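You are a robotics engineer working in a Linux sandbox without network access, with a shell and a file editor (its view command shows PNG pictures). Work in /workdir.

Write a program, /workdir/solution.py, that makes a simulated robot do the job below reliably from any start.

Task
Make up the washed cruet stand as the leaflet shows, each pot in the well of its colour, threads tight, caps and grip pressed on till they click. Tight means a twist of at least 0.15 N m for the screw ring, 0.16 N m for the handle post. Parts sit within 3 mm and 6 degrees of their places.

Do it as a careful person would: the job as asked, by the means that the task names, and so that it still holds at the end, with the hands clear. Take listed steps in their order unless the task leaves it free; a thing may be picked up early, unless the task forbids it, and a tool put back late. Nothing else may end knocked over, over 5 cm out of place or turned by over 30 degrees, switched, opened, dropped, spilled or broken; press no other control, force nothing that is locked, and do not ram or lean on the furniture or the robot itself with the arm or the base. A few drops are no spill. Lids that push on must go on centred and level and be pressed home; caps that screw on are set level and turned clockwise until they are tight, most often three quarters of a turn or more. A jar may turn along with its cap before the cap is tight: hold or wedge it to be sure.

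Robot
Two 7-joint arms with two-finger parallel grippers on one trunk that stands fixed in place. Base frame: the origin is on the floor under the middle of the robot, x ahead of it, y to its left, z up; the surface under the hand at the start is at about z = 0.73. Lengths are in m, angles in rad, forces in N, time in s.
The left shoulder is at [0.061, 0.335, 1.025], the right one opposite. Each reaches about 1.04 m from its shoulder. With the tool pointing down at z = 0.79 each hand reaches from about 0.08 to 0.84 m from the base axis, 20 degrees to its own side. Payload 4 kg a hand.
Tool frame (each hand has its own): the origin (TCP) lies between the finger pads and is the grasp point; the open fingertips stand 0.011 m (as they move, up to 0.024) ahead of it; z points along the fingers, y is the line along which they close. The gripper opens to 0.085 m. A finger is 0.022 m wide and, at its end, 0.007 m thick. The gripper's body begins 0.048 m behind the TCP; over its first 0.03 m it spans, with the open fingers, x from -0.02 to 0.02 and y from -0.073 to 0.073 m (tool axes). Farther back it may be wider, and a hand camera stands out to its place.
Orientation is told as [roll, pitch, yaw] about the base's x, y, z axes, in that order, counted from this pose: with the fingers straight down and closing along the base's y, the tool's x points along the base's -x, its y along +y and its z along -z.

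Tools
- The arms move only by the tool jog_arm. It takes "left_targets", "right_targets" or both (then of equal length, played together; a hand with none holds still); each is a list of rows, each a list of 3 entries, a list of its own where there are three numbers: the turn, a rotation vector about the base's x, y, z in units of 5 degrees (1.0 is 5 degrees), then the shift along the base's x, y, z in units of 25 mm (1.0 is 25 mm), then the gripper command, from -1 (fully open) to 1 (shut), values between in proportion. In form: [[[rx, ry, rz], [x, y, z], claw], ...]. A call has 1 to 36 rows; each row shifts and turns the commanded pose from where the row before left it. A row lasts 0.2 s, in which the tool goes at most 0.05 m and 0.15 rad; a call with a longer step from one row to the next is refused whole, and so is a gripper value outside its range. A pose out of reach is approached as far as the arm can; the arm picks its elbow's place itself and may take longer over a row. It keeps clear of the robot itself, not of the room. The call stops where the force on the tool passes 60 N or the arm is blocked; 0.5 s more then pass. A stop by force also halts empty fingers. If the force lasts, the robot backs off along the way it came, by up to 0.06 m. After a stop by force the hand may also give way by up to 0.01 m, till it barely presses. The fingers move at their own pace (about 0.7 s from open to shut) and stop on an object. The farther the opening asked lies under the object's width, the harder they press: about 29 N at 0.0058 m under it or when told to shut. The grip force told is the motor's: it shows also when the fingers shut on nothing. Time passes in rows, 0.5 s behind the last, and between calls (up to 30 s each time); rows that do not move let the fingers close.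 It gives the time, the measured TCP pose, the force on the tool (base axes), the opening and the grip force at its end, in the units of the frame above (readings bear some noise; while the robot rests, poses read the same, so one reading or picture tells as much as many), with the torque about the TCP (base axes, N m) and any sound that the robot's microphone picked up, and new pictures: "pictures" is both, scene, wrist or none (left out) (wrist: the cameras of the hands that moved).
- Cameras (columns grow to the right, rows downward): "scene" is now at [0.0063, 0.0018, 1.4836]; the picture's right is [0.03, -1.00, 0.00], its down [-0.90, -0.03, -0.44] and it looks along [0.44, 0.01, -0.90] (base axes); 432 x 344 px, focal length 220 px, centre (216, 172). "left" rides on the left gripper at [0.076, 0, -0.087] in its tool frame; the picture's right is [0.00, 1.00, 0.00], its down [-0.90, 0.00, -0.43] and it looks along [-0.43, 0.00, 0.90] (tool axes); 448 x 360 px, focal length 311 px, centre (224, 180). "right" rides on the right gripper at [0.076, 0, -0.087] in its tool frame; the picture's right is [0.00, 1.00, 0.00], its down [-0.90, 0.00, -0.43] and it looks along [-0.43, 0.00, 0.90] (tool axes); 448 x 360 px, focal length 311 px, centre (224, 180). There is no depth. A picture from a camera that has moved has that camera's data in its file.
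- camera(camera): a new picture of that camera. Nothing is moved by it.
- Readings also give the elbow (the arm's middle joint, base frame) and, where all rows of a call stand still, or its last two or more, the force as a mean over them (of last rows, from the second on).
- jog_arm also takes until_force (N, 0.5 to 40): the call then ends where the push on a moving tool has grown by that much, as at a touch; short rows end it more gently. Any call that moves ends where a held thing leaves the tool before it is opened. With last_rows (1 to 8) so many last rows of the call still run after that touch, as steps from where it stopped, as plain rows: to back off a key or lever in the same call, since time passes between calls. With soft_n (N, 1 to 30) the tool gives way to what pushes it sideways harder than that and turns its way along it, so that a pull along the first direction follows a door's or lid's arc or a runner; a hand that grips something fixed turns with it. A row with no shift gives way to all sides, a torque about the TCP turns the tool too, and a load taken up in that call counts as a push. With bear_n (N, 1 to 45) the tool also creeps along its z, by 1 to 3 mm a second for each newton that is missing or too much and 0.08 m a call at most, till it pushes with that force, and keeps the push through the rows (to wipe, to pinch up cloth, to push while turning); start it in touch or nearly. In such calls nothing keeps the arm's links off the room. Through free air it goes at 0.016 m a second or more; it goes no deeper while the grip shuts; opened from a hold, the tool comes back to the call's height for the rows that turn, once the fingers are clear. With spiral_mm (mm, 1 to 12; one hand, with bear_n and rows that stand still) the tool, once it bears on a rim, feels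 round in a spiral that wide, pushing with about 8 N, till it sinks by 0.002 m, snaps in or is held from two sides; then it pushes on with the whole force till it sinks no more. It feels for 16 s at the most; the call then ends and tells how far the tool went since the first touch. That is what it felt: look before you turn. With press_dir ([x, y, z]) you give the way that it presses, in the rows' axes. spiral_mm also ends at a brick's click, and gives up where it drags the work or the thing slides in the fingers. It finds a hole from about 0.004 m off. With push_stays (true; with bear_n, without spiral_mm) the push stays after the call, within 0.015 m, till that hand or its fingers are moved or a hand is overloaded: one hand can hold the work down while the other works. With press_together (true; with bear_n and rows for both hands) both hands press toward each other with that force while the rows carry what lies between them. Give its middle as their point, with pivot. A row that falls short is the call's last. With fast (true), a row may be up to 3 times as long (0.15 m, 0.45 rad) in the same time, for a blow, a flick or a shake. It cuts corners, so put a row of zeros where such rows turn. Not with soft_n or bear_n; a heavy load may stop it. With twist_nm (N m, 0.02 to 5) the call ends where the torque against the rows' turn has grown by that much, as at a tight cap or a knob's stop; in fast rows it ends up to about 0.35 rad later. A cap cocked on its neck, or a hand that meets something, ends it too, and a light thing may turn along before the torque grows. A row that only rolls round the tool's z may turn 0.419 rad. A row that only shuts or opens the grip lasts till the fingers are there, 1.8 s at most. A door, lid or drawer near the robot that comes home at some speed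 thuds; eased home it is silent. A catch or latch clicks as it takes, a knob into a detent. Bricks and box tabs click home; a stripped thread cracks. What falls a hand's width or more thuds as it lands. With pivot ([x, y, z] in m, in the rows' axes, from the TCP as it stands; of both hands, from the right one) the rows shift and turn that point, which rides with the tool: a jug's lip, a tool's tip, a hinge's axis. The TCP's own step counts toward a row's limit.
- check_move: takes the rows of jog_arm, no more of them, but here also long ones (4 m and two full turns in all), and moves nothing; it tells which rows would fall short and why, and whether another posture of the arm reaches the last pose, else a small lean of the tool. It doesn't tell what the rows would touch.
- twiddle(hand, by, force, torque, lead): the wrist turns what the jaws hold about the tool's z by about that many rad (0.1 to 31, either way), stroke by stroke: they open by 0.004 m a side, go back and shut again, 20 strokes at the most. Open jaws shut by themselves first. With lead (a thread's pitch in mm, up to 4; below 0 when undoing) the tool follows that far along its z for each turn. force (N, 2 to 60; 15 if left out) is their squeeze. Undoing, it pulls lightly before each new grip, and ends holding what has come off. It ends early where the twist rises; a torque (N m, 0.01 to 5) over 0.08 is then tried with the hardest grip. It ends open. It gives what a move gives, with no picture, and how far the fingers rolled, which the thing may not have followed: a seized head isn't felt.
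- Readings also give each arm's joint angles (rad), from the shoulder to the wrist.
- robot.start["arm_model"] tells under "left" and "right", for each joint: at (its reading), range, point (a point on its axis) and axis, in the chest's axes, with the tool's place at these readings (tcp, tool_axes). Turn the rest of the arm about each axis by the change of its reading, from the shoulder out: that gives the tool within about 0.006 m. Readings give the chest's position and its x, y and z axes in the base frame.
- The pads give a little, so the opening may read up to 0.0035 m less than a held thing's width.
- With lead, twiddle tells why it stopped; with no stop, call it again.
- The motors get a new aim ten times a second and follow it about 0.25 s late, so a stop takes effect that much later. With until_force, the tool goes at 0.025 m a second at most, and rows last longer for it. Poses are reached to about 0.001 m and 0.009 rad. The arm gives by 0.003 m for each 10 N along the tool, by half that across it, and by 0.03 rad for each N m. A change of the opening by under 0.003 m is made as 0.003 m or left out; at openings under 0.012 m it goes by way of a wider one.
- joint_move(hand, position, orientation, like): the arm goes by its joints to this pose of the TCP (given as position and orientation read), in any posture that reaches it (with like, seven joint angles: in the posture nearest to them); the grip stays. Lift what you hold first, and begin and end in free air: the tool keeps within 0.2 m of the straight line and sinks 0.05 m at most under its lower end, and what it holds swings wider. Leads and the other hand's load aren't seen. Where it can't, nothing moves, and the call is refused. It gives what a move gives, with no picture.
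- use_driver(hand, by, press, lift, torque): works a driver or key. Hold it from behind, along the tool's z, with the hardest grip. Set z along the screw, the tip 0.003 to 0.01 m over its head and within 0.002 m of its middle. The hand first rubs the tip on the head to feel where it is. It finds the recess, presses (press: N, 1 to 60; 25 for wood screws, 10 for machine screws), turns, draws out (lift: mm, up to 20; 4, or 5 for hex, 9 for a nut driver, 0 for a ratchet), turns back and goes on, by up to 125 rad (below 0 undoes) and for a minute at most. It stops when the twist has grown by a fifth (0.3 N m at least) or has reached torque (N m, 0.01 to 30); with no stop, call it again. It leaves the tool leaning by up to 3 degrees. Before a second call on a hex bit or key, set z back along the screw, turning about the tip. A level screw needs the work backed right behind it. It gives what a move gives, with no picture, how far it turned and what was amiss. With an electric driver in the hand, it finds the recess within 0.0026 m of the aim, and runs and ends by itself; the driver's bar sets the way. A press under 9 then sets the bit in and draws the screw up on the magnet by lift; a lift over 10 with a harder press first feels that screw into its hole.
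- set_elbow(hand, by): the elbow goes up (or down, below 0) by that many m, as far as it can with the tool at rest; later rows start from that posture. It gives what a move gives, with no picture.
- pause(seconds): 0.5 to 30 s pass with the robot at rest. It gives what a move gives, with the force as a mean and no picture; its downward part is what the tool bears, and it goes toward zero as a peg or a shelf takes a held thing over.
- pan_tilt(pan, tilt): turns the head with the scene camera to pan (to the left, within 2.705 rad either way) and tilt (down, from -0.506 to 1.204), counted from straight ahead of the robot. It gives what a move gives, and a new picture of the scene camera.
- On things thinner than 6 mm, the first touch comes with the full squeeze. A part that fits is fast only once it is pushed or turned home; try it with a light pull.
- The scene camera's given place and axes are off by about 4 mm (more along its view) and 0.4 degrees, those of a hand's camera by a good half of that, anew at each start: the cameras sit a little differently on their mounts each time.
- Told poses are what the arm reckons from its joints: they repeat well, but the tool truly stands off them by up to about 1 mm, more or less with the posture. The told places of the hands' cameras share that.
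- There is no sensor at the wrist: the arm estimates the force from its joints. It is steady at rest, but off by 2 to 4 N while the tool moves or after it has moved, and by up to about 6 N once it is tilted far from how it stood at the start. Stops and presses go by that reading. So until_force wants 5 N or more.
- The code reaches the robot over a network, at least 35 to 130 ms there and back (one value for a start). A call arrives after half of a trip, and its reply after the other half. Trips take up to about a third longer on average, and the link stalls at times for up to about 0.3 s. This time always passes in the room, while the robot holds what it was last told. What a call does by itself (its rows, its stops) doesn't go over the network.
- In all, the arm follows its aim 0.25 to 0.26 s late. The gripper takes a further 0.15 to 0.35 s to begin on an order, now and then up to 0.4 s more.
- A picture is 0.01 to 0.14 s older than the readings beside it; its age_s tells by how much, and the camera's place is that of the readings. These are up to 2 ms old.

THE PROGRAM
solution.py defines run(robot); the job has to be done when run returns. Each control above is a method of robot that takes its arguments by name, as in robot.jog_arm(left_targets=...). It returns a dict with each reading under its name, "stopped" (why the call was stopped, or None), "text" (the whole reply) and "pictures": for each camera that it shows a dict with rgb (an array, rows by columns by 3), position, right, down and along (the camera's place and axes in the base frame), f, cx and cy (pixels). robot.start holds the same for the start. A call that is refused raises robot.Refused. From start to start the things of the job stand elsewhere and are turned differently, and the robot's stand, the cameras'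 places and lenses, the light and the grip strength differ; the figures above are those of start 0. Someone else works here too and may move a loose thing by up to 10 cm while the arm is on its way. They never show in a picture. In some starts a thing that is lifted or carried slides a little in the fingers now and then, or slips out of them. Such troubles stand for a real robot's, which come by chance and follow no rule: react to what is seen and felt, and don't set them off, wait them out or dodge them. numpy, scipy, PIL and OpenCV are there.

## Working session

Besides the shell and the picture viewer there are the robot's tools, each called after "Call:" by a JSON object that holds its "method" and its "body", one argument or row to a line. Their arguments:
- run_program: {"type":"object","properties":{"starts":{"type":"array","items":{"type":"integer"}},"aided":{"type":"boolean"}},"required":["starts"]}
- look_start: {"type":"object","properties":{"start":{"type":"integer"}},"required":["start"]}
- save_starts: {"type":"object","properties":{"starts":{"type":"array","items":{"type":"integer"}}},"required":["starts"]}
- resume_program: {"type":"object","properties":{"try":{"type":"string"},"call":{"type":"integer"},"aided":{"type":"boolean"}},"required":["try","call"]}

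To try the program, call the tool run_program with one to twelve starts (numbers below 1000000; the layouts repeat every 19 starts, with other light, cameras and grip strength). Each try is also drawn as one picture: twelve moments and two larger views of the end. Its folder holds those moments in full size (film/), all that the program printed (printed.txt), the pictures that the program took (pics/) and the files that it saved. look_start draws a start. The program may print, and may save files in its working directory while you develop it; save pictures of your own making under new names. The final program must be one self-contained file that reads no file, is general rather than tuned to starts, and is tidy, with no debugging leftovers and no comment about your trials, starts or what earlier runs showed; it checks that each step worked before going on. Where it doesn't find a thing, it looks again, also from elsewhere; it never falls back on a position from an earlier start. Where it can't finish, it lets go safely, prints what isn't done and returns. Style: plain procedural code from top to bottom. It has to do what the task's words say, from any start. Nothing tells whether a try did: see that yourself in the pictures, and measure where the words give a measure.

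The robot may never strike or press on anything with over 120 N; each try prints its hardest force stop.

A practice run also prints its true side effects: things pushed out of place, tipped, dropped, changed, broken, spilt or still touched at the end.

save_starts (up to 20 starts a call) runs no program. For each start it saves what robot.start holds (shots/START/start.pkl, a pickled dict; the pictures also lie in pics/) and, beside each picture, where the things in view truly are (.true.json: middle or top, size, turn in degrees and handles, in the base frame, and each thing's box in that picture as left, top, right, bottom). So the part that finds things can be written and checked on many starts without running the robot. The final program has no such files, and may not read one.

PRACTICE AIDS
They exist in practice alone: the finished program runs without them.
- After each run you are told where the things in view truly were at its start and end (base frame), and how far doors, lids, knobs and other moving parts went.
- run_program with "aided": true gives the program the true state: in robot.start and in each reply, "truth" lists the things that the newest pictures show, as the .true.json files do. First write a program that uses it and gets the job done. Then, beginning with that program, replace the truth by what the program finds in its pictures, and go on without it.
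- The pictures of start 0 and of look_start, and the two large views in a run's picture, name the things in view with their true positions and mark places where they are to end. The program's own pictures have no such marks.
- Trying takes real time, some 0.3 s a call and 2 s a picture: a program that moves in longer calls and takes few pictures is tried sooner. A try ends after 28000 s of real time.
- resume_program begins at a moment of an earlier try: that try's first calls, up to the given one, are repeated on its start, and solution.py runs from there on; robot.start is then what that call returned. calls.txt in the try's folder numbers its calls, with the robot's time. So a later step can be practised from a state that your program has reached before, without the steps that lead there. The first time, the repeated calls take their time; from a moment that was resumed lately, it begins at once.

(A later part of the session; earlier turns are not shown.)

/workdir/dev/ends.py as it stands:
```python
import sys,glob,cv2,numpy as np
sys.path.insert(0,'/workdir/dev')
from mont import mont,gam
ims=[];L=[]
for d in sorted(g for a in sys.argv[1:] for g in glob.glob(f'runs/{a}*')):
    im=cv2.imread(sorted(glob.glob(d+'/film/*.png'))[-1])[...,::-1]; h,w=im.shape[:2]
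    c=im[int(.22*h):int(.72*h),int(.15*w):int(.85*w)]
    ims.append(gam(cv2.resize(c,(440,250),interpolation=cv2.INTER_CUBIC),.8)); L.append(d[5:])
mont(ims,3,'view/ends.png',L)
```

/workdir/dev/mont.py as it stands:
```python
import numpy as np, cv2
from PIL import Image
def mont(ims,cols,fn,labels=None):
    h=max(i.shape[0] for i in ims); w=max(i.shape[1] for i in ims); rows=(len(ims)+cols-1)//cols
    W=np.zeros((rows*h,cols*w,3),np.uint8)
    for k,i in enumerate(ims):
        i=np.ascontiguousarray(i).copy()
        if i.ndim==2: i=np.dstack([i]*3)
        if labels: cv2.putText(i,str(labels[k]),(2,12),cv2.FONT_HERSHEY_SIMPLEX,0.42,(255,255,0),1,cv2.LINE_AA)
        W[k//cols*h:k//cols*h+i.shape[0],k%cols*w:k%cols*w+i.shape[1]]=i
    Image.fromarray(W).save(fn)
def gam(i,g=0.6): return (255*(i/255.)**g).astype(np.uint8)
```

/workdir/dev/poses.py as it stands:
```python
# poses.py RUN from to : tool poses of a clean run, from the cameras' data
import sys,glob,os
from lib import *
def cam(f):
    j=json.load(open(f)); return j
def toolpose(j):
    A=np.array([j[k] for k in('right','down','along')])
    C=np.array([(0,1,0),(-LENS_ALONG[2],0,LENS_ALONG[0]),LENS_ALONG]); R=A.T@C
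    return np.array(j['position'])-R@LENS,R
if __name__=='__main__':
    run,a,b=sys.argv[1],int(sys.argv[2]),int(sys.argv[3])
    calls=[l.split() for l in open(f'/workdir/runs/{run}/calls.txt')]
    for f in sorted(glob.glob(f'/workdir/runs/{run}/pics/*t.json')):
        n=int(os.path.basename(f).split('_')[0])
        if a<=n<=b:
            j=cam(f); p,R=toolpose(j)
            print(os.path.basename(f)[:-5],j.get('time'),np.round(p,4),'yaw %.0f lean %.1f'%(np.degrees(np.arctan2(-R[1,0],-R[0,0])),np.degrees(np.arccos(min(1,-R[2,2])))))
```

Call:
{"method": "run_program", "body": {
  "starts": [174,175,176,177,178,179,180,181,182,183,184,185]
}}

```text
start 174: the program ran to its end; ended at 1334 s after 452 calls; force stops 0; side effects: none; picture: runs/036_start174/film.png
truly, at the start (base frame, m): cruet tray middle [0.47, -0.06, 0.755], turned -90.0 degrees; brown cruet middle [0.381, 0.21, 0.783], turned 35.0 degrees; pourer middle [0.291, 0.276, 0.754], turned 29.0 degrees; green cruet middle [0.43, 0.467, 0.753], turned 1.0 degrees; pourer middle [0.293, 0.048, 0.754], turned -18.0 degrees; white shaker middle [0.603, -0.174, 0.771], turned -60.0 degrees; sifter middle [0.62, -0.424, 0.745], turned -57.0 degrees; blue shaker middle [0.462, -0.268, 0.771], turned 103.0 degrees; sifter middle [0.335, -0.109, 0.745], turned 24.0 degrees; red chilli pot middle [0.538, 0.305, 0.76], turned -48.0 degrees; steel liner middle [0.461, 0.248, 0.764], turned 179.0 degrees; red lid middle [0.361, 0.41, 0.749], turned 136.0 degrees; yellow toothpick pot middle [0.556, -0.567, 0.747], turned 6.0 degrees; dust cap middle [0.357, 0.314, 0.757], turned 43.0 degrees; dust cap middle [0.284, 0.165, 0.757], turned 81.0 degrees; screw ring middle [0.5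, -0.405, 0.748], turned -110.0 degrees
truly, at the end (base frame, m): cruet tray middle [0.472, -0.059, 0.755], turned -90.0 degrees; brown cruet middle [0.512, 0.026, 0.801], turned 34.0 degrees; green cruet middle [0.511, -0.145, 0.801], turned -43.0 degrees; white shaker middle [0.432, 0.05, 0.789], turned 7.0 degrees; blue shaker middle [0.432, -0.02, 0.789], turned 159.0 degrees; sifter middle [0.432, -0.02, 0.822], turned 96.0 degrees; red chilli pot middle [0.432, -0.162, 0.778], turned -98.0 degrees; steel liner middle [0.432, -0.162, 0.787], turned 178.0 degrees; red lid middle [0.432, -0.163, 0.82], turned 94.0 degrees; yellow toothpick pot middle [0.432, -0.089, 0.786], turned -126.0 degrees; dust cap middle [0.512, 0.026, 0.855], turned 43.0 degrees; dust cap middle [0.511, -0.145, 0.855], turned 81.0 degrees; screw ring middle [0.432, 0.05, 0.823], turned -55.0 degrees; screw ring middle [0.432, -0.02, 0.823], turned -163.0 degrees; yellow cap middle [0.432, -0.089, 0.814], turned -166.0 degrees; handle post middle [0.512, -0.059, 0.83], turned -90.0 degrees
the cruet stand is made up

start 175: the program ran to its end; ended at 1323 s after 447 calls; force stops 0; side effects: none; picture: runs/036_start175/film.png
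truly, at the start (base frame, m): cruet tray middle [0.437, 0.164, 0.755], turned 94.0 degrees; brown cruet middle [0.484, 0.571, 0.783], turned -9.0 degrees; green cruet middle [0.504, 0.479, 0.783], turned -119.0 degrees; pourer middle [0.571, 0.283, 0.754], turned 129.0 degrees; white shaker middle [0.624, -0.249, 0.75], turned 86.0 degrees; sifter middle [0.434, -0.028, 0.745], turned 82.0 degrees; blue shaker middle [0.327, -0.082, 0.771], turned -165.0 degrees; sifter middle [0.296, -0.274, 0.745], turned -135.0 degrees; red chilli pot middle [0.43, 0.373, 0.76], turned 129.0 degrees; steel liner middle [0.279, 0.299, 0.764], turned 159.0 degrees; red lid middle [0.268, 0.516, 0.752], turned 25.0 degrees; yellow toothpick pot middle [0.539, -0.358, 0.747], turned 180.0 degrees; dust cap middle [0.281, 0.227, 0.757], turned 28.0 degrees; dust cap middle [0.358, 0.589, 0.757], turned 67.0 degrees; screw ring middle [0.263, 0.138, 0.748], turned 155.0 degrees; screw ring middle [0.42, -0.193, 0.748], turned -147.0 degrees
truly, at the end (base frame, m): cruet tray middle [0.438, 0.165, 0.755], turned 94.0 degrees; brown cruet middle [0.403, 0.078, 0.801], turned -7.0 degrees; green cruet middle [0.393, 0.247, 0.801], turned -118.0 degrees; white shaker middle [0.485, 0.061, 0.789], turned 150.0 degrees; sifter middle [0.481, 0.131, 0.822], turned 145.0 degrees; blue shaker middle [0.481, 0.131, 0.789], turned -100.0 degrees; red chilli pot middle [0.471, 0.272, 0.778], turned 129.0 degrees; steel liner middle [0.471, 0.271, 0.787], turned 159.0 degrees; red lid middle [0.471, 0.272, 0.82], turned 7.0 degrees; yellow toothpick pot middle [0.476, 0.198, 0.786], turned -163.0 degrees; dust cap middle [0.393, 0.247, 0.855], turned 27.0 degrees; dust cap middle [0.403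, 0.078, 0.855], turned 18.0 degrees; screw ring middle [0.481, 0.131, 0.823], turned -171.0 degrees; screw ring middle [0.485, 0.061, 0.823], turned -92.0 degrees; handle post middle [0.398, 0.162, 0.83], turned -87.0 degrees; wooden grip middle [0.398, 0.162, 0.91], turned -4.0 degrees
trouble: the dust cap needs another hold
the cruet stand is made up

start 176: the program ran to its end; ended at 1379 s after 458 calls; force stops 0; side effects: none; picture: runs/036_start176/film.png
truly, at the start (base frame, m): cruet tray middle [0.557, 0.078, 0.755], turned -25.0 degrees; brown cruet middle [0.515, 0.267, 0.783], turned -3.0 degrees; pourer middle [0.599, 0.449, 0.754], turned 41.0 degrees; green cruet middle [0.687, 0.33, 0.783], turned -115.0 degrees; white shaker middle [0.59, -0.153, 0.771], turned -177.0 degrees; sifter middle [0.733, -0.389, 0.742], turned -160.0 degrees; blue shaker middle [0.501, -0.411, 0.771], turned -61.0 degrees; sifter middle [0.598, -0.429, 0.741], turned -166.0 degrees; red chilli pot middle [0.679, 0.463, 0.76], turned -80.0 degrees; steel liner middle [0.539, 0.476, 0.764], turned 68.0 degrees; red lid middle [0.529, 0.361, 0.752], turned 85.0 degrees; yellow toothpick pot middle [0.66, -0.106, 0.768], turned -20.0 degrees; dust cap middle [0.433, 0.286, 0.757], turned -48.0 degrees; dust cap middle [0.44, 0.378, 0.757], turned 117.0 degrees; screw ring middle [0.409, -0.363, 0.748], turned -12.0 degrees; screw ring middle [0.647, -0.237, 0.748], turned -178.0 degrees
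truly, at the end (base frame, m): cruet tray middle [0.558, 0.079, 0.755], turned -26.0 degrees; brown cruet middle [0.5, 0.151, 0.801], turned -14.0 degrees; green cruet middle [0.653, 0.078, 0.801], turned -115.0 degrees; white shaker middle [0.443, 0.091, 0.789], turned -35.0 degrees; sifter middle [0.444, 0.091, 0.822], turned -44.0 degrees; blue shaker middle [0.506, 0.061, 0.789], turned 30.0 degrees; sifter middle [0.506, 0.06, 0.822], turned 168.0 degrees; red chilli pot middle [0.635, -0.003, 0.778], turned -80.0 degrees; steel liner middle [0.636, -0.003, 0.787], turned 48.0 degrees; red lid middle [0.635, -0.002, 0.82], turned 85.0 degrees; yellow toothpick pot middle [0.568, 0.03, 0.786], turned 0.0 degrees; dust cap middle [0.653, 0.078, 0.855], turned -68.0 degrees; dust cap middle [0.5, 0.151, 0.855], turned 118.0 degrees; screw ring middle [0.443, 0.091, 0.823], turned 87.0 degrees; screw ring middle [0.506, 0.061, 0.823], turned -129.0 degrees; yellow cap middle [0.568, 0.03, 0.814], turned 36.0 degrees
trouble: the fingertips slid off the ring
the cruet stand is made up

start 177: the program ran to its end; ended at 1432 s after 459 calls; force stops 0; side effects: none; picture: runs/036_start177/film.png
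truly, at the start (base frame, m): cruet tray middle [0.47, 0.04, 0.755], turned -90.0 degrees; brown cruet middle [0.416, 0.486, 0.783], turned -169.0 degrees; pourer middle [0.453, 0.387, 0.754], turned 120.0 degrees; green cruet middle [0.692, 0.389, 0.753], turned 87.0 degrees; pourer middle [0.589, 0.091, 0.754], turned -149.0 degrees; white shaker middle [0.615, -0.139, 0.771], turned 81.0 degrees; sifter middle [0.483, -0.426, 0.742], turned -174.0 degrees; blue shaker middle [0.623, -0.226, 0.771], turned 176.0 degrees; sifter middle [0.534, -0.406, 0.745], turned 121.0 degrees; red chilli pot middle [0.562, 0.498, 0.76], turned -173.0 degrees; steel liner middle [0.351, 0.322, 0.764], turned -40.0 degrees; red lid middle [0.415, 0.255, 0.752], turned -2.0 degrees; yellow toothpick pot middle [0.596, -0.016, 0.768], turned -2.0 degrees; dust cap middle [0.309, 0.089, 0.757], turned -149.0 degrees; dust cap middle [0.286, 0.281, 0.757], turned 107.0 degrees; screw ring middle [0.53, -0.259, 0.748], turned 111.0 degrees
truly, at the end (base frame, m): cruet tray middle [0.469, 0.039, 0.755], turned -91.0 degrees; brown cruet middle [0.51, 0.124, 0.801], turned -170.0 degrees; pourer middle [0.511, 0.124, 0.852], turned 121.0 degrees; green cruet middle [0.508, -0.047, 0.801], turned 7.0 degrees; pourer middle [0.508, -0.047, 0.852], turned -150.0 degrees; white shaker middle [0.431, 0.149, 0.789], turned 145.0 degrees; sifter middle [0.431, 0.148, 0.822], turned 31.0 degrees; blue shaker middle [0.431, 0.078, 0.789], turned -69.0 degrees; sifter middle [0.43, 0.078, 0.822], turned -72.0 degrees; red chilli pot middle [0.429, -0.064, 0.778], turned -178.0 degrees; steel liner middle [0.429, -0.064, 0.787], turned -39.0 degrees; red lid middle [0.429, -0.064, 0.82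], turned -2.0 degrees; yellow toothpick pot middle [0.429, 0.009, 0.786], turned 27.0 degrees; dust cap middle [0.508, -0.047, 0.855], turned -150.0 degrees; dust cap middle [0.51, 0.124, 0.855], turned 107.0 degrees; screw ring middle [0.431, 0.149, 0.823], turned 164.0 degrees
trouble: the fingertips slid off the ring
the cruet stand is made up

start 178: the program ran to its end; ended at 1189 s after 396 calls; force stops 0; side effects: none; picture: runs/036_start178/film.png
truly, at the start (base frame, m): cruet tray middle [0.42, 0.09, 0.755], turned -90.0 degrees; brown cruet middle [0.291, 0.088, 0.783], turned 159.0 degrees; pourer middle [0.511, 0.32, 0.754], turned 77.0 degrees; green cruet middle [0.51, 0.39, 0.783], turned -90.0 degrees; pourer middle [0.306, 0.441, 0.754], turned -34.0 degrees; white shaker middle [0.275, -0.133, 0.771], turned -109.0 degrees; sifter middle [0.41, -0.24, 0.745], turned 145.0 degrees; blue shaker middle [0.245, -0.201, 0.771], turned 111.0 degrees; sifter middle [0.346, -0.162, 0.745], turned 167.0 degrees; red chilli pot middle [0.464, 0.481, 0.76], turned 116.0 degrees; steel liner middle [0.381, 0.507, 0.764], turned -13.0 degrees; red lid middle [0.289, 0.315, 0.752], turned 1.0 degrees; yellow toothpick pot middle [0.547, -0.292, 0.768], turned 178.0 degrees; dust cap middle [0.269, 0.202, 0.757], turned -133.0 degrees; dust cap middle [0.232, 0.524, 0.757], turned -92.0 degrees; screw ring middle [0.261, -0.03, 0.748], turned -139.0 degrees
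truly, at the end (base frame, m): cruet tray middle [0.421, 0.09, 0.755], turned -90.0 degrees; brown cruet middle [0.461, 0.175, 0.801], turned 156.0 degrees; green cruet middle [0.46, 0.004, 0.801], turned -90.0 degrees; white shaker middle [0.381, 0.199, 0.789], turned -37.0 degrees; sifter middle [0.382, 0.199, 0.822], turned -144.0 degrees; blue shaker middle [0.382, 0.128, 0.789], turned 179.0 degrees; sifter middle [0.382, 0.128, 0.822], turned -123.0 degrees; red chilli pot middle [0.381, -0.014, 0.778], turned 116.0 degrees; steel liner middle [0.382, -0.013, 0.787], turned -72.0 degrees; red lid middle [0.381, -0.014, 0.82], turned 2.0 degrees; yellow toothpick pot middle [0.381, 0.06, 0.786], turned -160.0 degrees; dust cap middle [0.46, 0.004, 0.855], turned -132.0 degrees; dust cap middle [0.461, 0.175, 0.855], turned -94.0 degrees; screw ring middle [0.382, 0.128, 0.823], turned -84.0 degrees; screw ring middle [0.381, 0.199, 0.823], turned -115.0 degrees; yellow cap middle [0.381, 0.06, 0.814], turned 28.0 degrees
trouble: the pourer needs another hold
the cruet stand is made up

start 179: the program ran to its end; ended at 1148 s after 386 calls; force stops 0; side effects: none; picture: runs/036_start179/film.png
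truly, at the start (base frame, m): cruet tray middle [0.42, -0.01, 0.755], turned -90.0 degrees; brown cruet middle [0.315, 0.272, 0.783], turned 72.0 degrees; pourer middle [0.522, 0.399, 0.754], turned -87.0 degrees; green cruet middle [0.559, 0.313, 0.783], turned 70.0 degrees; white shaker middle [0.57, -0.344, 0.771], turned 82.0 degrees; sifter middle [0.55, -0.097, 0.745], turned -11.0 degrees; blue shaker middle [0.555, -0.469, 0.771], turned -163.0 degrees; sifter middle [0.324, -0.302, 0.745], turned -122.0 degrees; red chilli pot middle [0.446, 0.365, 0.76], turned -1.0 degrees; steel liner middle [0.407, 0.252, 0.764], turned 81.0 degrees; red lid middle [0.337, 0.187, 0.752], turned -112.0 degrees; yellow toothpick pot middle [0.368, -0.466, 0.768], turned -106.0 degrees; dust cap middle [0.392, 0.449, 0.757], turned -107.0 degrees; dust cap middle [0.353, 0.395, 0.757], turned 98.0 degrees; screw ring middle [0.55, -0.277, 0.748], turned -87.0 degrees; screw ring middle [0.302, -0.116, 0.748], turned 175.0 degrees
truly, at the end (base frame, m): cruet tray middle [0.421, -0.01, 0.755], turned -90.0 degrees; brown cruet middle [0.462, 0.074, 0.801], turned 71.0 degrees; green cruet middle [0.461, -0.095, 0.801], turned 70.0 degrees; white shaker middle [0.381, 0.099, 0.789], turned 147.0 degrees; sifter middle [0.382, 0.028, 0.822], turned 53.0 degrees; blue shaker middle [0.382, 0.028, 0.789], turned -102.0 degrees; red chilli pot middle [0.381, -0.113, 0.778], turned -1.0 degrees; steel liner middle [0.382, -0.113, 0.787], turned 81.0 degrees; red lid middle [0.382, -0.113, 0.82], turned -110.0 degrees; yellow toothpick pot middle [0.381, -0.04, 0.786], turned -16.0 degrees; dust cap middle [0.462, 0.074, 0.855], turned -118.0 degrees; dust cap middle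 [0.461, -0.095, 0.855], turned 97.0 degrees; screw ring middle [0.381, 0.099, 0.823], turned 27.0 degrees; screw ring middle [0.382, 0.028, 0.823], turned -127.0 degrees; yellow cap middle [0.381, -0.04, 0.814], turned -60.0 degrees; handle post middle [0.461, -0.01, 0.83], turned -90.0 degrees
the cruet stand is made up

start 180: the program ran to its end; ended at 1392 s after 473 calls; force stops 0; side effects: none; picture: runs/036_start180/film.png
truly, at the start (base frame, m): cruet tray middle [0.295, 0.096, 0.755], turned -89.0 degrees; brown cruet middle [0.465, 0.498, 0.783], turned -7.0 degrees; pourer middle [0.548, -0.055, 0.754], turned 0.0 degrees; green cruet middle [0.456, 0.417, 0.783], turned 87.0 degrees; pourer middle [0.562, 0.062, 0.754], turned -107.0 degrees; white shaker middle [0.547, -0.118, 0.771], turned -19.0 degrees; sifter middle [0.418, -0.316, 0.745], turned -105.0 degrees; blue shaker middle [0.39, -0.157, 0.771], turned 6.0 degrees; sifter middle [0.239, -0.104, 0.745], turned -1.0 degrees; red chilli pot middle [0.589, 0.398, 0.757], turned 161.0 degrees; steel liner middle [0.251, 0.511, 0.762], turned 53.0 degrees; red lid middle [0.33, 0.51, 0.749], turned -117.0 degrees; yellow toothpick pot middle [0.318, -0.173, 0.768], turned -4.0 degrees; dust cap middle [0.547, 0.488, 0.757], turned 158.0 degrees; dust cap middle [0.32, 0.305, 0.757], turned 8.0 degrees; screw ring middle [0.374, -0.413, 0.748], turned 108.0 degrees
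truly, at the end (base frame, m): cruet tray middle [0.296, 0.097, 0.755], turned -89.0 degrees; brown cruet middle [0.334, 0.183, 0.801], turned -7.0 degrees; green cruet middle [0.338, 0.012, 0.801], turned 88.0 degrees; white shaker middle [0.254, 0.205, 0.789], turned 56.0 degrees; blue shaker middle [0.256, 0.134, 0.789], turned 65.0 degrees; red chilli pot middle [0.259, -0.008, 0.778], turned 132.0 degrees; steel liner middle [0.259, -0.008, 0.787], turned 16.0 degrees; red lid middle [0.258, -0.008, 0.82], turned -161.0 degrees; yellow toothpick pot middle [0.257, 0.067, 0.786], turned -13.0 degrees; dust cap middle [0.334, 0.183, 0.855], turned 159.0 degrees; dust cap middle [0.338, 0.012, 0.855], turned 10.0 degrees; screw ring middle [0.254, 0.205, 0.823], turned 179.0 degrees; screw ring middle [0.256, 0.134, 0.823], turned -119.0 degrees; yellow cap middle [0.257, 0.067, 0.814], turned -88.0 degrees; handle post middle [0.336, 0.097, 0.83], turned -90.0 degrees; wooden grip middle [0.336, 0.097, 0.91], turned -33.0 degrees
trouble: the sifter has been moved
the cruet stand is made up

start 181: the program ran to its end; ended at 1285 s after 423 calls; force stops 0; side effects: none; picture: runs/036_start181/film.png
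truly, at the start (base frame, m): cruet tray middle [0.52, -0.01, 0.755], turned -90.0 degrees; brown cruet middle [0.435, 0.193, 0.783], turned -144.0 degrees; green cruet middle [0.637, 0.233, 0.783], turned -87.0 degrees; pourer middle [0.483, 0.311, 0.754], turned -70.0 degrees; white shaker middle [0.439, -0.201, 0.771], turned -84.0 degrees; sifter middle [0.372, -0.081, 0.745], turned -140.0 degrees; blue shaker middle [0.343, -0.15, 0.771], turned -26.0 degrees; sifter middle [0.526, -0.419, 0.745], turned -50.0 degrees; red chilli pot middle [0.563, 0.393, 0.76], turned 141.0 degrees; steel liner middle [0.379, 0.119, 0.764], turned 78.0 degrees; red lid middle [0.438, 0.398, 0.752], turned -70.0 degrees; yellow toothpick pot middle [0.469, -0.459, 0.768], turned -112.0 degrees; dust cap middle [0.365, 0.239, 0.757], turned 88.0 degrees; dust cap middle [0.535, 0.212, 0.757], turned 77.0 degrees; screw ring middle [0.385, -0.421, 0.748], turned -81.0 degrees; screw ring middle [0.645, -0.356, 0.748], turned 31.0 degrees
truly, at the end (base frame, m): cruet tray middle [0.522, -0.009, 0.755], turned -90.0 degrees; brown cruet middle [0.563, 0.076, 0.801], turned -145.0 degrees; green cruet middle [0.562, -0.094, 0.801], turned -81.0 degrees; white shaker middle [0.481, 0.1, 0.789], turned 60.0 degrees; blue shaker middle [0.482, 0.03, 0.789], turned 18.0 degrees; red chilli pot middle [0.482, -0.112, 0.778], turned 172.0 degrees; steel liner middle [0.482, -0.113, 0.787], turned 77.0 degrees; red lid middle [0.481, -0.113, 0.82], turned -120.0 degrees; yellow toothpick pot middle [0.481, -0.039, 0.786], turned -102.0 degrees; dust cap middle [0.563, 0.076, 0.855], turned 88.0 degrees; dust cap middle [0.562, -0.094, 0.855], turned 43.0 degrees; screw ring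 middle [0.481, 0.1, 0.823], turned 51.0 degrees; screw ring middle [0.482, 0.03, 0.823], turned 86.0 degrees; yellow cap middle [0.481, -0.039, 0.814], turned 148.0 degrees; handle post middle [0.562, -0.009, 0.83], turned -78.0 degrees; wooden grip middle [0.562, -0.009, 0.91], turned 165.0 degrees
trouble: the cruet needs another hold
trouble: the fingertips slid off the ring
the cruet stand is made up

start 182: the program ran to its end; ended at 1433 s after 462 calls; force stops 0; side effects: none; picture: runs/036_start182/film.png
truly, at the start (base frame, m): cruet tray middle [0.62, -0.01, 0.755], turned -90.0 degrees; brown cruet middle [0.475, 0.05, 0.783], turned 53.0 degrees; green cruet middle [0.631, 0.522, 0.753], turned 179.0 degrees; white shaker middle [0.69, -0.455, 0.771], turned 128.0 degrees; sifter middle [0.677, -0.265, 0.745], turned -172.0 degrees; blue shaker middle [0.458, -0.106, 0.771], turned 48.0 degrees; sifter middle [0.635, -0.361, 0.745], turned 21.0 degrees; red chilli pot middle [0.734, 0.403, 0.76], turned 151.0 degrees; steel liner middle [0.741, 0.217, 0.764], turned 76.0 degrees; red lid middle [0.691, 0.305, 0.752], turned 39.0 degrees; yellow toothpick pot middle [0.766, -0.084, 0.768], turned -137.0 degrees; dust cap middle [0.575, 0.216, 0.757], turned 37.0 degrees; dust cap middle [0.756, 0.083, 0.757], turned -78.0 degrees; screw ring middle [0.479, -0.24, 0.748], turned 116.0 degrees; screw ring middle [0.619, -0.479, 0.745], turned 171.0 degrees; yellow cap middle [0.47, -0.385, 0.745], turned 54.0 degrees
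truly, at the end (base frame, m): cruet tray middle [0.622, -0.009, 0.755], turned -90.0 degrees; brown cruet middle [0.662, 0.076, 0.801], turned 54.0 degrees; green cruet middle [0.662, -0.093, 0.801], turned -28.0 degrees; white shaker middle [0.582, 0.1, 0.789], turned -129.0 degrees; blue shaker middle [0.582, 0.03, 0.789], turned 83.0 degrees; red chilli pot middle [0.582, -0.113, 0.778], turned 90.0 degrees; steel liner middle [0.582, -0.113, 0.787], turned 46.0 degrees; red lid middle [0.581, -0.113, 0.82], turned -2.0 degrees; yellow toothpick pot middle [0.582, -0.039, 0.786], turned -105.0 degrees; dust cap middle [0.662, 0.076, 0.855], turned 38.0 degrees; dust cap middle [0.662, -0.093, 0.855], turned -78.0 degrees; screw ring middle [0.582, 0.03, 0.823], turned 170.0 degrees; screw ring middle [0.582, 0.1, 0.823], turned -113.0 degrees; yellow cap middle [0.582, -0.039, 0.814], turned -167.0 degrees; handle post middle [0.662, -0.009, 0.83], turned -91.0 degrees; wooden grip middle [0.662, -0.009, 0.91], turned 30.0 degrees
the cruet stand is made up

start 183: the program ran to its end; ended at 1130 s after 390 calls; force stops 0; side effects: none; picture: runs/036_start183/film.png
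truly, at the start (base frame, m): cruet tray middle [0.47, -0.01, 0.755], turned -90.0 degrees; brown cruet middle [0.603, -0.009, 0.783], turned 113.0 degrees; pourer middle [0.338, 0.276, 0.754], turned 134.0 degrees; green cruet middle [0.407, 0.284, 0.783], turned -88.0 degrees; pourer middle [0.544, 0.194, 0.754], turned -16.0 degrees; white shaker middle [0.377, -0.323, 0.771], turned 34.0 degrees; sifter middle [0.323, -0.389, 0.745], turned 149.0 degrees; blue shaker middle [0.608, -0.16, 0.771], turned -37.0 degrees; sifter middle [0.498, -0.214, 0.745], turned -112.0 degrees; red chilli pot middle [0.552, 0.438, 0.76], turned -25.0 degrees; steel liner middle [0.408, 0.463, 0.761], turned 146.0 degrees; red lid middle [0.32, 0.376, 0.752], turned -113.0 degrees; yellow toothpick pot middle [0.584, -0.397, 0.768], turned -73.0 degrees; dust cap middle [0.486, 0.289, 0.757], turned 179.0 degrees; dust cap middle [0.299, -0.038, 0.757], turned 158.0 degrees; screw ring middle [0.458, -0.442, 0.748], turned 159.0 degrees
truly, at the end (base frame, m): cruet tray middle [0.471, -0.01, 0.755], turned -91.0 degrees; brown cruet middle [0.512, 0.076, 0.801], turned 112.0 degrees; green cruet middle [0.51, -0.096, 0.801], turned -87.0 degrees; white shaker middle [0.432, 0.1, 0.789], turned 98.0 degrees; blue shaker middle [0.431, 0.03, 0.789], turned 30.0 degrees; sifter middle [0.431, 0.03, 0.822], turned -44.0 degrees; red chilli pot middle [0.431, -0.113, 0.778], turned -15.0 degrees; steel liner middle [0.431, -0.114, 0.787], turned 111.0 degrees; red lid middle [0.431, -0.114, 0.82], turned -111.0 degrees; yellow toothpick pot middle [0.431, -0.038, 0.786], turned -53.0 degrees; dust cap middle [0.512, 0.076, 0.855], turned 149.0 degrees; dust cap middle [0.51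, -0.096, 0.855], turned 158.0 degrees; screw ring middle [0.432, 0.1, 0.823], turned -146.0 degrees; screw ring middle [0.431, 0.03, 0.823], turned -38.0 degrees; yellow cap middle [0.431, -0.038, 0.814], turned -149.0 degrees; handle post middle [0.511, -0.01, 0.83], turned -87.0 degrees
trouble: the lid needs another hold
the cruet stand is made up

start 184: the program ran to its end; ended at 1279 s after 446 calls; force stops 0; side effects: none; picture: runs/036_start184/film.png
truly, at the start (base frame, m): cruet tray middle [0.443, -0.038, 0.755], turned 93.0 degrees; brown cruet middle [0.532, 0.169, 0.783], turned -14.0 degrees; pourer middle [0.322, 0.134, 0.754], turned -66.0 degrees; green cruet middle [0.387, 0.457, 0.753], turned 5.0 degrees; pourer middle [0.272, 0.0, 0.754], turned 124.0 degrees; white shaker middle [0.557, -0.466, 0.771], turned 62.0 degrees; sifter middle [0.284, -0.152, 0.745], turned -155.0 degrees; blue shaker middle [0.424, -0.51, 0.771], turned 1.0 degrees; sifter middle [0.276, -0.455, 0.745], turned 97.0 degrees; red chilli pot middle [0.481, 0.274, 0.76], turned 9.0 degrees; steel liner middle [0.347, 0.326, 0.764], turned 104.0 degrees; red lid middle [0.333, 0.237, 0.752], turned 69.0 degrees; yellow toothpick pot middle [0.443, -0.275, 0.768], turned 19.0 degrees; dust cap middle [0.251, 0.154, 0.757], turned 36.0 degrees; dust cap middle [0.241, 0.243, 0.757], turned 89.0 degrees; screw ring middle [0.585, -0.391, 0.745], turned 178.0 degrees
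truly, at the end (base frame, m): cruet tray middle [0.444, -0.037, 0.755], turned 93.0 degrees; brown cruet middle [0.408, -0.124, 0.801], turned -12.0 degrees; green cruet middle [0.399, 0.045, 0.801], turned -127.0 degrees; white shaker middle [0.49, -0.142, 0.789], turned 124.0 degrees; sifter middle [0.486, -0.073, 0.822], turned -62.0 degrees; blue shaker middle [0.486, -0.072, 0.789], turned 74.0 degrees; sifter middle [0.49, -0.142, 0.822], turned -155.0 degrees; red chilli pot middle [0.479, 0.069, 0.778], turned 9.0 degrees; red lid middle [0.478, 0.069, 0.82], turned 69.0 degrees; yellow toothpick pot middle [0.482, -0.005, 0.786], turned 84.0 degrees; dust cap middle [0.399, 0.045, 0.855], turned 37.0 degrees; dust cap middle [0.408, -0.124, 0.855], turned 88.0 degrees; screw ring middle [0.49, -0.142, 0.823], turned -86.0 degrees; screw ring middle [0.486, -0.072, 0.823], turned -109.0 degrees; yellow cap middle [0.482, -0.005, 0.814], turned 150.0 degrees; handle post middle [0.404, -0.04, 0.83], turned -105.0 degrees
trouble: the sifter needs another hold
the cruet stand is made up

start 185: the program ran to its end; ended at 1404 s after 480 calls; force stops 0; side effects: none; picture: runs/036_start185/film.png
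truly, at the start (base frame, m): cruet tray middle [0.556, -0.138, 0.755], turned -77.0 degrees; brown cruet middle [0.739, 0.475, 0.753], turned 0.0 degrees; pourer middle [0.46, 0.307, 0.754], turned -73.0 degrees; green cruet middle [0.589, 0.298, 0.783], turned 26.0 degrees; pourer middle [0.782, 0.184, 0.741], turned -148.0 degrees; white shaker middle [0.659, -0.488, 0.771], turned 166.0 degrees; sifter middle [0.398, -0.005, 0.745], turned 2.0 degrees; blue shaker middle [0.702, -0.373, 0.771], turned -172.0 degrees; sifter middle [0.718, -0.239, 0.745], turned -24.0 degrees; red chilli pot middle [0.579, 0.137, 0.76], turned 130.0 degrees; steel liner middle [0.436, 0.23, 0.764], turned -166.0 degrees; red lid middle [0.662, 0.196, 0.752], turned 81.0 degrees; yellow toothpick pot middle [0.603, -0.373, 0.768], turned -26.0 degrees; dust cap middle [0.401, 0.109, 0.757], turned 13.0 degrees; dust cap middle [0.464, 0.131, 0.757], turned 140.0 degrees; screw ring middle [0.396, -0.066, 0.748], turned -66.0 degrees
truly, at the end (base frame, m): cruet tray middle [0.556, -0.136, 0.755], turned -80.0 degrees; brown cruet middle [0.581, -0.046, 0.801], turned -12.0 degrees; green cruet middle [0.61, -0.213, 0.801], turned 26.0 degrees; white shaker middle [0.498, -0.036, 0.789], turned -112.0 degrees; blue shaker middle [0.51, -0.105, 0.789], turned -92.0 degrees; red chilli pot middle [0.535, -0.245, 0.778], turned 170.0 degrees; red lid middle [0.535, -0.245, 0.82], turned 82.0 degrees; yellow toothpick pot middle [0.522, -0.173, 0.786], turned -35.0 degrees; dust cap middle [0.581, -0.046, 0.855], turned 13.0 degrees; dust cap middle [0.61, -0.213, 0.855], turned 140.0 degrees; screw ring middle [0.51, -0.105, 0.823], turned -16.0 degrees; screw ring middle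 [0.498, -0.036, 0.823], turned 84.0 degrees; yellow cap middle [0.522, -0.173, 0.814], turned -127.0 degrees; handle post middle [0.595, -0.129, 0.83], turned -93.0 degrees; wooden grip middle [0.595, -0.129, 0.91], turned 88.0 degrees
the cruet stand is made up
```

```bash
cd /workdir; rm -f view/*.png; python3 dev/ends.py 036; for r in 176 177 181; do echo $r; python3 dev/poses.py 036_start$r 240 520 | awk '{n=substr($1,1,3)+0; if (p && n-p>22) {print prev; print $0; print "--"} p=n; prev=$0}' | cut -c1-90; done; ls dev; cat dev/dbg.py | head -80; cat dev/rel.py
```

```text
176
299_right None [0.5063 0.0577 0.87  ] yaw 180 lean 0.7
344_right None [0.5398 0.0869 0.9481] yaw -139 lean 0.6
--
350_right None [0.4432 0.0879 0.869 ] yaw -150 lean 0.6
393_right None [0.4728 0.1216 0.9475] yaw -132 lean 0.0
--
393_right None [0.4728 0.1216 0.9475] yaw -132 lean 0.0
432_right None [0.4728 0.1214 0.9481] yaw -132 lean 0.6
--
177
318_left None [0.429  0.0773 0.8683] yaw -120 lean 0.5
361_left None [0.4654 0.0527 0.9467] yaw 145 lean 0.2
--
361_left None [0.4654 0.0527 0.9467] yaw 145 lean 0.2
401_left None [0.4659 0.0521 0.9464] yaw 145 lean 0.0
--
408_right None [0.4314 0.1454 0.87  ] yaw 130 lean 0.9
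452_right None [0.4577 0.1809 0.9474] yaw -128 lean 0.0
--
181
274_right None [0.4819 0.0264 0.869 ] yaw 110 lean 0.8
318_right None [0.5157 0.0558 0.9482] yaw -139 lean 0.5
--
324_right None [0.4827 0.0969 0.8654] yaw -140 lean 0.7
368_right None [0.5128 0.1292 0.9479] yaw -134 lean 0.7
--
368_right None [0.5128 0.1292 0.9479] yaw -134 lean 0.7
409_right None [0.5138 0.1294 0.9481] yaw -134 lean 0.8
--
__pycache__
base.py
both.sh
brief.sh
build.py
cache
col1.py
data.py
dbg.py
ed.py
ends.py
exp1.py
exp2.py
exp3.py
exp4.py
exp5.py
exp_drop.py
exp_post.py
exp_ring.py
exp_slide.py
expbase.py
gh.py
held1.py
held2.py
kin.py
kin0.py
leaf.py
lib.py
lst.py
lst2.py
m14.py
many.sh
marg.py
mkviews.py
mock.py
mock_far.py
mont.py
mz.py
poses.py
postrel.py
prof3.py
r7.py
reach.py
rect.py
rect2.py
rel.py
rel2.py
rel3.py
show.sh
slips.py
snd.py
solution_v1.py
solution_v2.py
solution_v3.py
src
src_026
src_032
src_035
src_036
src_old1
strip.py
survey_collect.py
t135.py
t135b.py
t150.py
t158.py
t_cal.py
t_col.py
t_det.py
t_flip.py
t_flip2.py
t_flip3.py
t_flip4.py
t_flip5.py
t_furn.py
t_hand.py
t_mark2.py
t_mark3.py
t_prof.py
t_prof2.py
t_reach.py
t_rest.py
t_seed.py
t_seed2.py
t_slide.py
t_stop.py
t_table.py
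t_trunk.py
tr.py
tray0.py
tray1.py
v7.py
vis0.py
xl.py
# ---- development logging (not part of the final program)
import sys as _sys, pickle as _pickle, time as _time, json as _json, builtins as _bi, traceback as _tb
_LOG=open('out.txt','w',buffering=1); _N=[0]; _TRUTH=[[]]; _JOB=[None]
_TN={'handle post':'post','brown cruet':'cruet','green cruet':'cruet','white shaker':'shaker','blue shaker':'shaker','red chilli pot':'chilli pot','yellow toothpick pot':'toothpick pot','steel liner':'liner','pourer':'pourer','sifter':'sifter','screw ring':'ring','dust cap':'dust cap','wooden grip':'grip','red lid':'lid','yellow cap':'cap'}
def log(*a): _bi.print(*a,file=_LOG)
def print(*a): log('!!',*a); _bi.print(*a)
def _mm(v): return '[%s]'%' '.join('%.1f'%(1000*x) for x in v)
def _true(shape,mid):
    T=[t for t in _TRUTH[0] if _TN.get(t['name'])==shape]
    return min(T,key=lambda t:distance(np.array(t['centre']),mid)) if T else None
def _err(shape,foot,axis):
    mid=foot+axis*HEIGHT[shape]/2; t=_true(shape,mid)
    return 'tilt %.1f'%np.degrees(angle_between(axis,UP))+('' if t is None else '/%.1f est-true %s yaw %s'%(t['tilt'],_mm(mid-t['centre']),t.get('yaw')))
def _terr(tray):
    T=[t for t in _TRUTH[0] if 'tray' in t['name']]
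    return '%s %.2f'%(_mm(tray.foot[:2]),np.degrees(tray.yaw))+(' est-true %s %.2f'%(_mm(tray.foot[:2]-T[0]['centre'][:2]),np.degrees(wrap(tray.yaw-np.radians(T[0]['yaw'])))) if T else '')
_ask=ask
def ask(job,tool,**k):
    _JOB[0]=job
    try: r=_ask(job,tool,**k)
    except job.robot.Refused as e:
        log('   REFUSED',tool,e); raise
    if tool!='check_move': _N[0]+=1
    if r.get('truth') and r.get('pictures'): _TRUTH[0]=r['truth']
    hs=[h for h in HANDS if h+'_targets' in k or k.get('hand')==h]
    known=('time','left_','right_','chest','head','left j','right j','pictures')
    extra=[l.replace("; the commanded pose now lies on the row's line, as far along as the tool got",'') for l in r['text'].split('\n') if l and not l.startswith(known)]
    opts={a:b for a,b in k.items() if not a.endswith('targets') and a not in('hand','position','orientation','like','press_dir') and b!='none'}
    s=' '.join('%s n%d p%s o%s F%s M%s w%.1f q%s'%(h[0],len(k.get(h+'_targets',[])),r[h+'_position'],r[h+'_orientation'],r[h+'_wrist_force'],r[h+'_moment'],r[h+'_gripper_width']*1000,np.round(r[h+'_joint angles'],1).tolist()) for h in hs).replace(', ',' ')
    who=[f.name for f in _tb.extract_stack()[::-1] if f.name not in('ask','jog','move','_w','travel','press','joint_go','<listcomp>')][0]
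    log('   #%d %.0fs %s %s'%(_N[0],job.now['time'],who,tool if tool!='jog_arm' else ''),s,opts or '',extra or '')
    for c,p in (r.get('pictures') or {}).items():
        st=dict(parts=[{a:b for a,b in vars(x).items() if a!='views'}|{'step':x.step and vars(x.step),'held':[h for h in HANDS if job.held[h] is x]} for x in job.parts],mounts=job.mounts,**{a:vars(getattr(job,a)) for a in('tray','board','leaflet') if hasattr(job,a)})
        with open('pics.pkl','ab') as f: _pickle.dump(dict(n=_N[0],cam=c,who=who,pic=p,truth=r.get('truth'),state=st,r={a:b for a,b in job.now.items() if a not in('pictures','truth','text')}),f)
    return r
def _after(name,say):
    f=globals()[name]
    def _w(*a,**k):
        t0=_time.process_time(); r=f(*a,**k)
        try: s=say(r,*a,**k)
        except Exception as e: s='LOGFAIL %r'%e
        if s: log(' %s:'%name,s,'(%.1fs)'%(_time.process_time()-t0) if _time.process_time()-t0>3 else '')
        return r
    globals()[name]=_w
def _pp(p): return '%s %s %s'%(p.colour,p.shape,'lost' if p.foot is None else '%s sh %.2f sc %.1f %s'%(_mm(p.foot),getattr(p,'share',0),p.score,_err(p.shape,p.foot,p.axis)))
_SH={}
_fs=fit_slab
def fit_slab(*a,**k):
    r=_fs(*a,**k); _SH['slab']=_SH.get('slab',[])+[round(float(r),2)]; return r
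_al=align
def align(*a,**k):
    r=_al(*a,**k); _SH['al']=(_SH.get('al',[])+[round(float(r[1]),2)])[-10:]; return r
def _held(job,hand):
    x=job.held[hand]; p,R=pose(job,hand)
    return '%s grip %s ax %.1f %s'%(x.shape,_mm(x.grip_foot),np.degrees(np.arctan2(-x.grip_axis[0],-x.grip_axis[2])),_err(x.shape,p+R@x.grip_foot,R@x.grip_axis))
_after('first_look',lambda r,job:'tray '+_terr(job.tray)+' shares %s\n   '%_SH.pop('slab')+'\n   '.join(_pp(p) for p in job.parts))
_after('settle',lambda r,job,part:_pp(part))
_after('fit_in_hand',lambda r,job,hand,view:'%s %s %s'%(r,_SH['al'][1::2],_held(job,hand)))
_after('follow_tray',lambda r,job,views:'%s %s %s'%(r,_SH.pop('slab'),_terr(job.tray)))
_after('choose_hold',lambda r,job,part,step:'%s %s cost %.1f polar %s tool %.0f'%(_pp(part),r.hand,r.cost,r.polar,np.degrees(np.arccos(min(1,-r.R[2,2])))))
_after('insert',lambda r,job,hand,step:'foot over seat %s'%_mm(held_foot(job,hand)-on_tray(job.tray,step.spot,step.height)))
_after('touch_top',lambda r,job,hand,part:'%s %.1f'%(part.shape,1000*r))
_after('shows_seated',lambda r,job,part,views,rise:'%s %s %s'%(r,_SH['al'][-1],_err(part.shape,part.foot,part.axis)))
_ts=take_stock
def take_stock(job,views,centre,half):
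    old={p:p.foot for p in job.parts}; t0=_time.process_time(); r=_ts(job,views,centre,half)
    ch=[p for p in job.parts if old[p] is not None and p.foot is not None and distance(old[p],p.foot)>1e-9 or (old[p] is None)!=(p.foot is None)]
    if (r or ch) and len(ch)<10: log(' take_stock: gone',[p.shape for p in r],'changed',['%s by %s'%(_pp(p),old[p] is not None and _mm(p.foot-old[p])) for p in ch],'%.1fs'%(_time.process_time()-t0))
    return r
_ms=make_step
def make_step(job,step):
    log('STEP',step.colour,step.shape,step.spot); return _ms(job,step)
from lib import *
import sys,glob
for d in sorted(g for a in sys.argv[1:] for g in glob.glob(f'runs/{a}*')):
    P=pics(d[5:]); tray=None; out=[]
    for e in P:
        T=e['truth'] or []
        if e['who'] not in('line_up','view_of','let_go'): continue
        s=[]
        for t in T:
            if t['name']=='handle post' and t['centre'][2]>.82: s.append('post %d z%.1f'%(t['yaw'],t['centre'][2]*1000))
            if 'shaker' in t['name'] and t['centre'][2]>.785:
                for u in T:
                    if u['name']=='screw ring' and np.hypot(*(np.array(u['centre'])-t['centre'])[:2])<.005: s.append('%s %d rel %d z%.1f'%(t['name'][0],t['yaw'],(u['yaw']-t['yaw'])%360,u['centre'][2]*1000))
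        if s and (not out or out[-1][1]!=s): out.append((e['n'],s))
    print(d); [print('  ',o) for o in out[:14]]
```

View /workdir/view/ends.png

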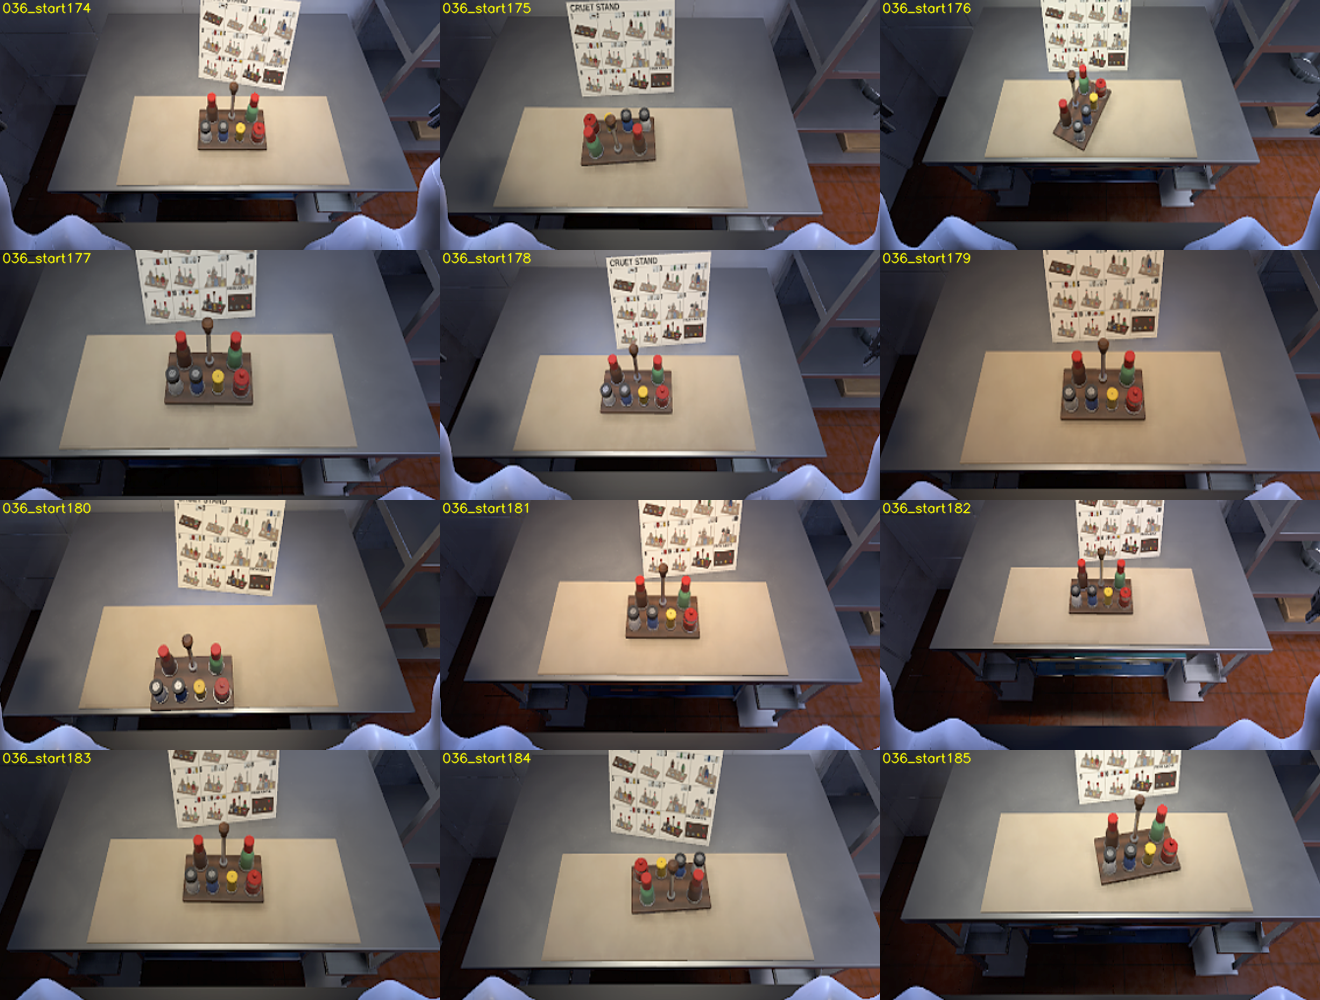

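```bash
cd /workdir; awk '{d=$2-p; p=$2; if ($1>255 && $1<375) printf "%s:%.1f%s ", $1, d, ($4=="jog_arm"?"":"J")}' runs/036_start181/calls.txt; echo; cat dev/exp_ring.py | head -70; cat dev/tr.py | head -30; cat dev/rel3.py
```

```text
256:2.0 257:2.0 258:4.0 259:0.8 260:1.3 261:1.6 262:1.9 263:2.0 264:4.0 265:1.2 266:1.6 267:2.0 268:2.0 269:4.7 270:1.3 271:2.0 272:1.4 273:4.4 274:3.1 275:3.2 276:1.7 277:4.5 278:2.4 279:1.1 280:2.2 281:1.9 282:5.2 283:1.9 284:7.2 285:7.0 286:2.1 287:7.4 288:7.4 289:1.9 290:7.3 291:7.4 292:1.9 293:7.2 294:7.5 295:1.8 296:7.3 297:7.4 298:2.0 299:7.3 300:1.4 301:5.7 302:2.1 303:1.9 304:4.8 305:0.8 306:0.8 307:1.5 308:2.1 309:2.0 310:3.9 311:1.0 312:0.8 313:1.6 314:2.0 315:1.9 316:4.9 317:1.5 318:2.0 319:1.4 320:5.1 321:2.7 322:7.2 323:7.0 324:1.9 325:7.2 326:7.4 327:1.9 328:7.2 329:7.2 330:1.9 331:7.2 332:7.2 333:2.0 334:7.2 335:7.4 336:1.9 337:7.2 338:1.4 339:5.8 340:2.1 341:1.9 342:4.0 343:0.8 344:0.8 345:1.6 346:1.9 347:2.0 348:4.6 349:0.9 350:0.7 351:1.6 352:2.0 353:2.0 354:4.5 355:1.3 356:2.0 357:1.4 358:5.2 359:3.7 360:2.7 361:3.1 362:1.2 363:3.4 364:2.0 365:1.2 366:2.8 367:2.0 368:1.9 369:1.4 370:1.2 371:4.9 372:5.8 373:3.1 374:3.1 
_ms2=make_step
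def make_step(job,step):
    return _ms2(job,step) if step.shape in('shaker','sifter','ring') else True
def _yaws(job,hand,part):
    ask(job,'jog_arm',**{hand+'_targets':[[[0,0,0],[0,0,0],float(1-2*job.claw[hand]/FULL_OPEN)]]},pictures='wrist')
    near=lambda t:np.hypot(*(np.array(t['centre'])-part.foot)[:2])<.01
    r=[t['yaw'] for t in _TRUTH[0] if t['name']=='screw ring' and near(t)]; s=[t['yaw'] for t in _TRUTH[0] if 'shaker' in t['name'] and near(t)]
    return (r+[np.nan])[0],(s+[np.nan])[0]
_in=insert
def insert(job,hand,step):
    _in(job,hand,step)
    if step.shape=='ring':
        r,s=_yaws(job,hand,Thing(foot=on_tray(job.tray,step.spot))); job.rel0=r-s
def tighten_ring(job,hand,part):
    lift_off(job,hand,8); r0,s0=_yaws(job,hand,part); out=['wound REL %.0f'%((job.rel0-(r0-s0)+180)%360-180)]
    for force in ((20,26,32,32,40,40) if part.step.spot=='blue' else (34,34,34,40,40)):
        touch_top(job,hand,part)
        p,R=job.aim[hand]; p0=pose(job,hand)[0]; w0=opening_of(job,hand)
        p=p+0.00005*force*unit((job.arms[hand].shoulder-p)*[1,1,0])
        way=straight(job.aim[hand],p,step=0.0005)+[(p,R)]*3
        way+=swung((p,R),p,-0.4,step=0.06)
        jog(job,hand,way+way[-1:]*3,bear_n=force); d=pose(job,hand)[0]-p0; w=opening_of(job,hand)-w0; M=job.now[hand+'_moment'][2]
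        lift_off(job,hand,force); r,s=_yaws(job,hand,part)
        out.append('%dN REL %.0f spin %.0f (xy %.1f z %.1f w %.1f Mz %.2f)'%(force,(job.rel0-(r-s)+180)%360-180,(s0-s+180)%360-180,1000*np.hypot(*d[:2]),1000*d[2],1000*w,M)); s0=s
    log('RING',' | '.join(out))
_pr=print
def print(*a):
    if 'not done' not in a[0]: _pr(*a)
import re,glob,sys,numpy as np
for f in sorted(g for a in sys.argv[1:] for g in glob.glob(f'runs/{a}*/out.txt')):
    L=[l for l in open(f) if l.startswith('   #')]; out=[]
    for a,b in zip(L,L[1:]):
        if ' tighten_ring ' in b:
            g=lambda l:(np.array(re.search(r' p\[(.*?)\]',l)[1].split(),float)*1000,float(re.search(r' w([\d.]+)',l)[1]),np.array(re.search(r'F\[(.*?)\]',l)[1].split(),float))
            (p0,w0,_),(p1,w1,F)=g(a),g(b); out.append('%.1f/%.1f/%.1f/%.0f'%(np.hypot(*(p1-p0)[:2]),(p1-p0)[2],w1-w0,np.hypot(*F[:2])))
    print(f[5:-8],' '.join(out))
# turn past the seat from the hand's yaw change between pick-up and seat (needs aided logs)
from lib import *
import sys,glob,re
def hy(e): 
    return np.degrees(e['r'][e['cam']+'_orientation'][2])
for d in sorted(g for a in sys.argv[1:] for g in glob.glob(f'runs/{a}*')):
    P=pics(d[5:]); out=[]
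    def held(e): return [p for p in e['state']['parts'] if p['held']]
    for shape,name in(('post','handle post'),('ring','screw ring')):
        ks=[k for k,e in enumerate(P[:-1]) if held(e) and held(e)[0]['shape']==shape and e['who']=='come_down' and not held(P[k+1]) and P[k+1]['who']=='view_of']
        for k in ks:
            j=k
            while held(P[j]): j-=1
            def near(e,name,xy,tol):
                T=[t for t in e['truth'] or [] if name in t['name'] and distance(np.array(t['centre'][:2]),np.array(xy[:2]))<tol]
                return T[0] if T else None
            at=P[j]['r'][P[j]['cam']+'_position']; seat=P[k]['r'][P[k]['cam']+'_position']
            t0=next((t for i in range(j,0,-1) if (t:=near(P[i],name,at,.02))),None)
            base='tray' if shape=='post' else 'shaker'; tol=.06 if shape=='post' else .01
            b0=next((t for i in range(k,0,-1) if (t:=near(P[i],base,seat,tol))),None)
            end=next(((a,b) for i in range(k+1,len(P)) if (a:=near(P[i],name,seat,.01)) and (b:=near(P[i],base,seat,tol))),None)
            if not(t0 and b0 and end): out.append(shape+' ?'); continue
            r=(t0['yaw']+hy(P[k])-hy(P[j])-b0['yaw'])-(end[0]['yaw']-end[1]['yaw'])
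            out.append('%s %d'%(shape,round((r+180)%360-180)))
    print(d[5:],out)
```

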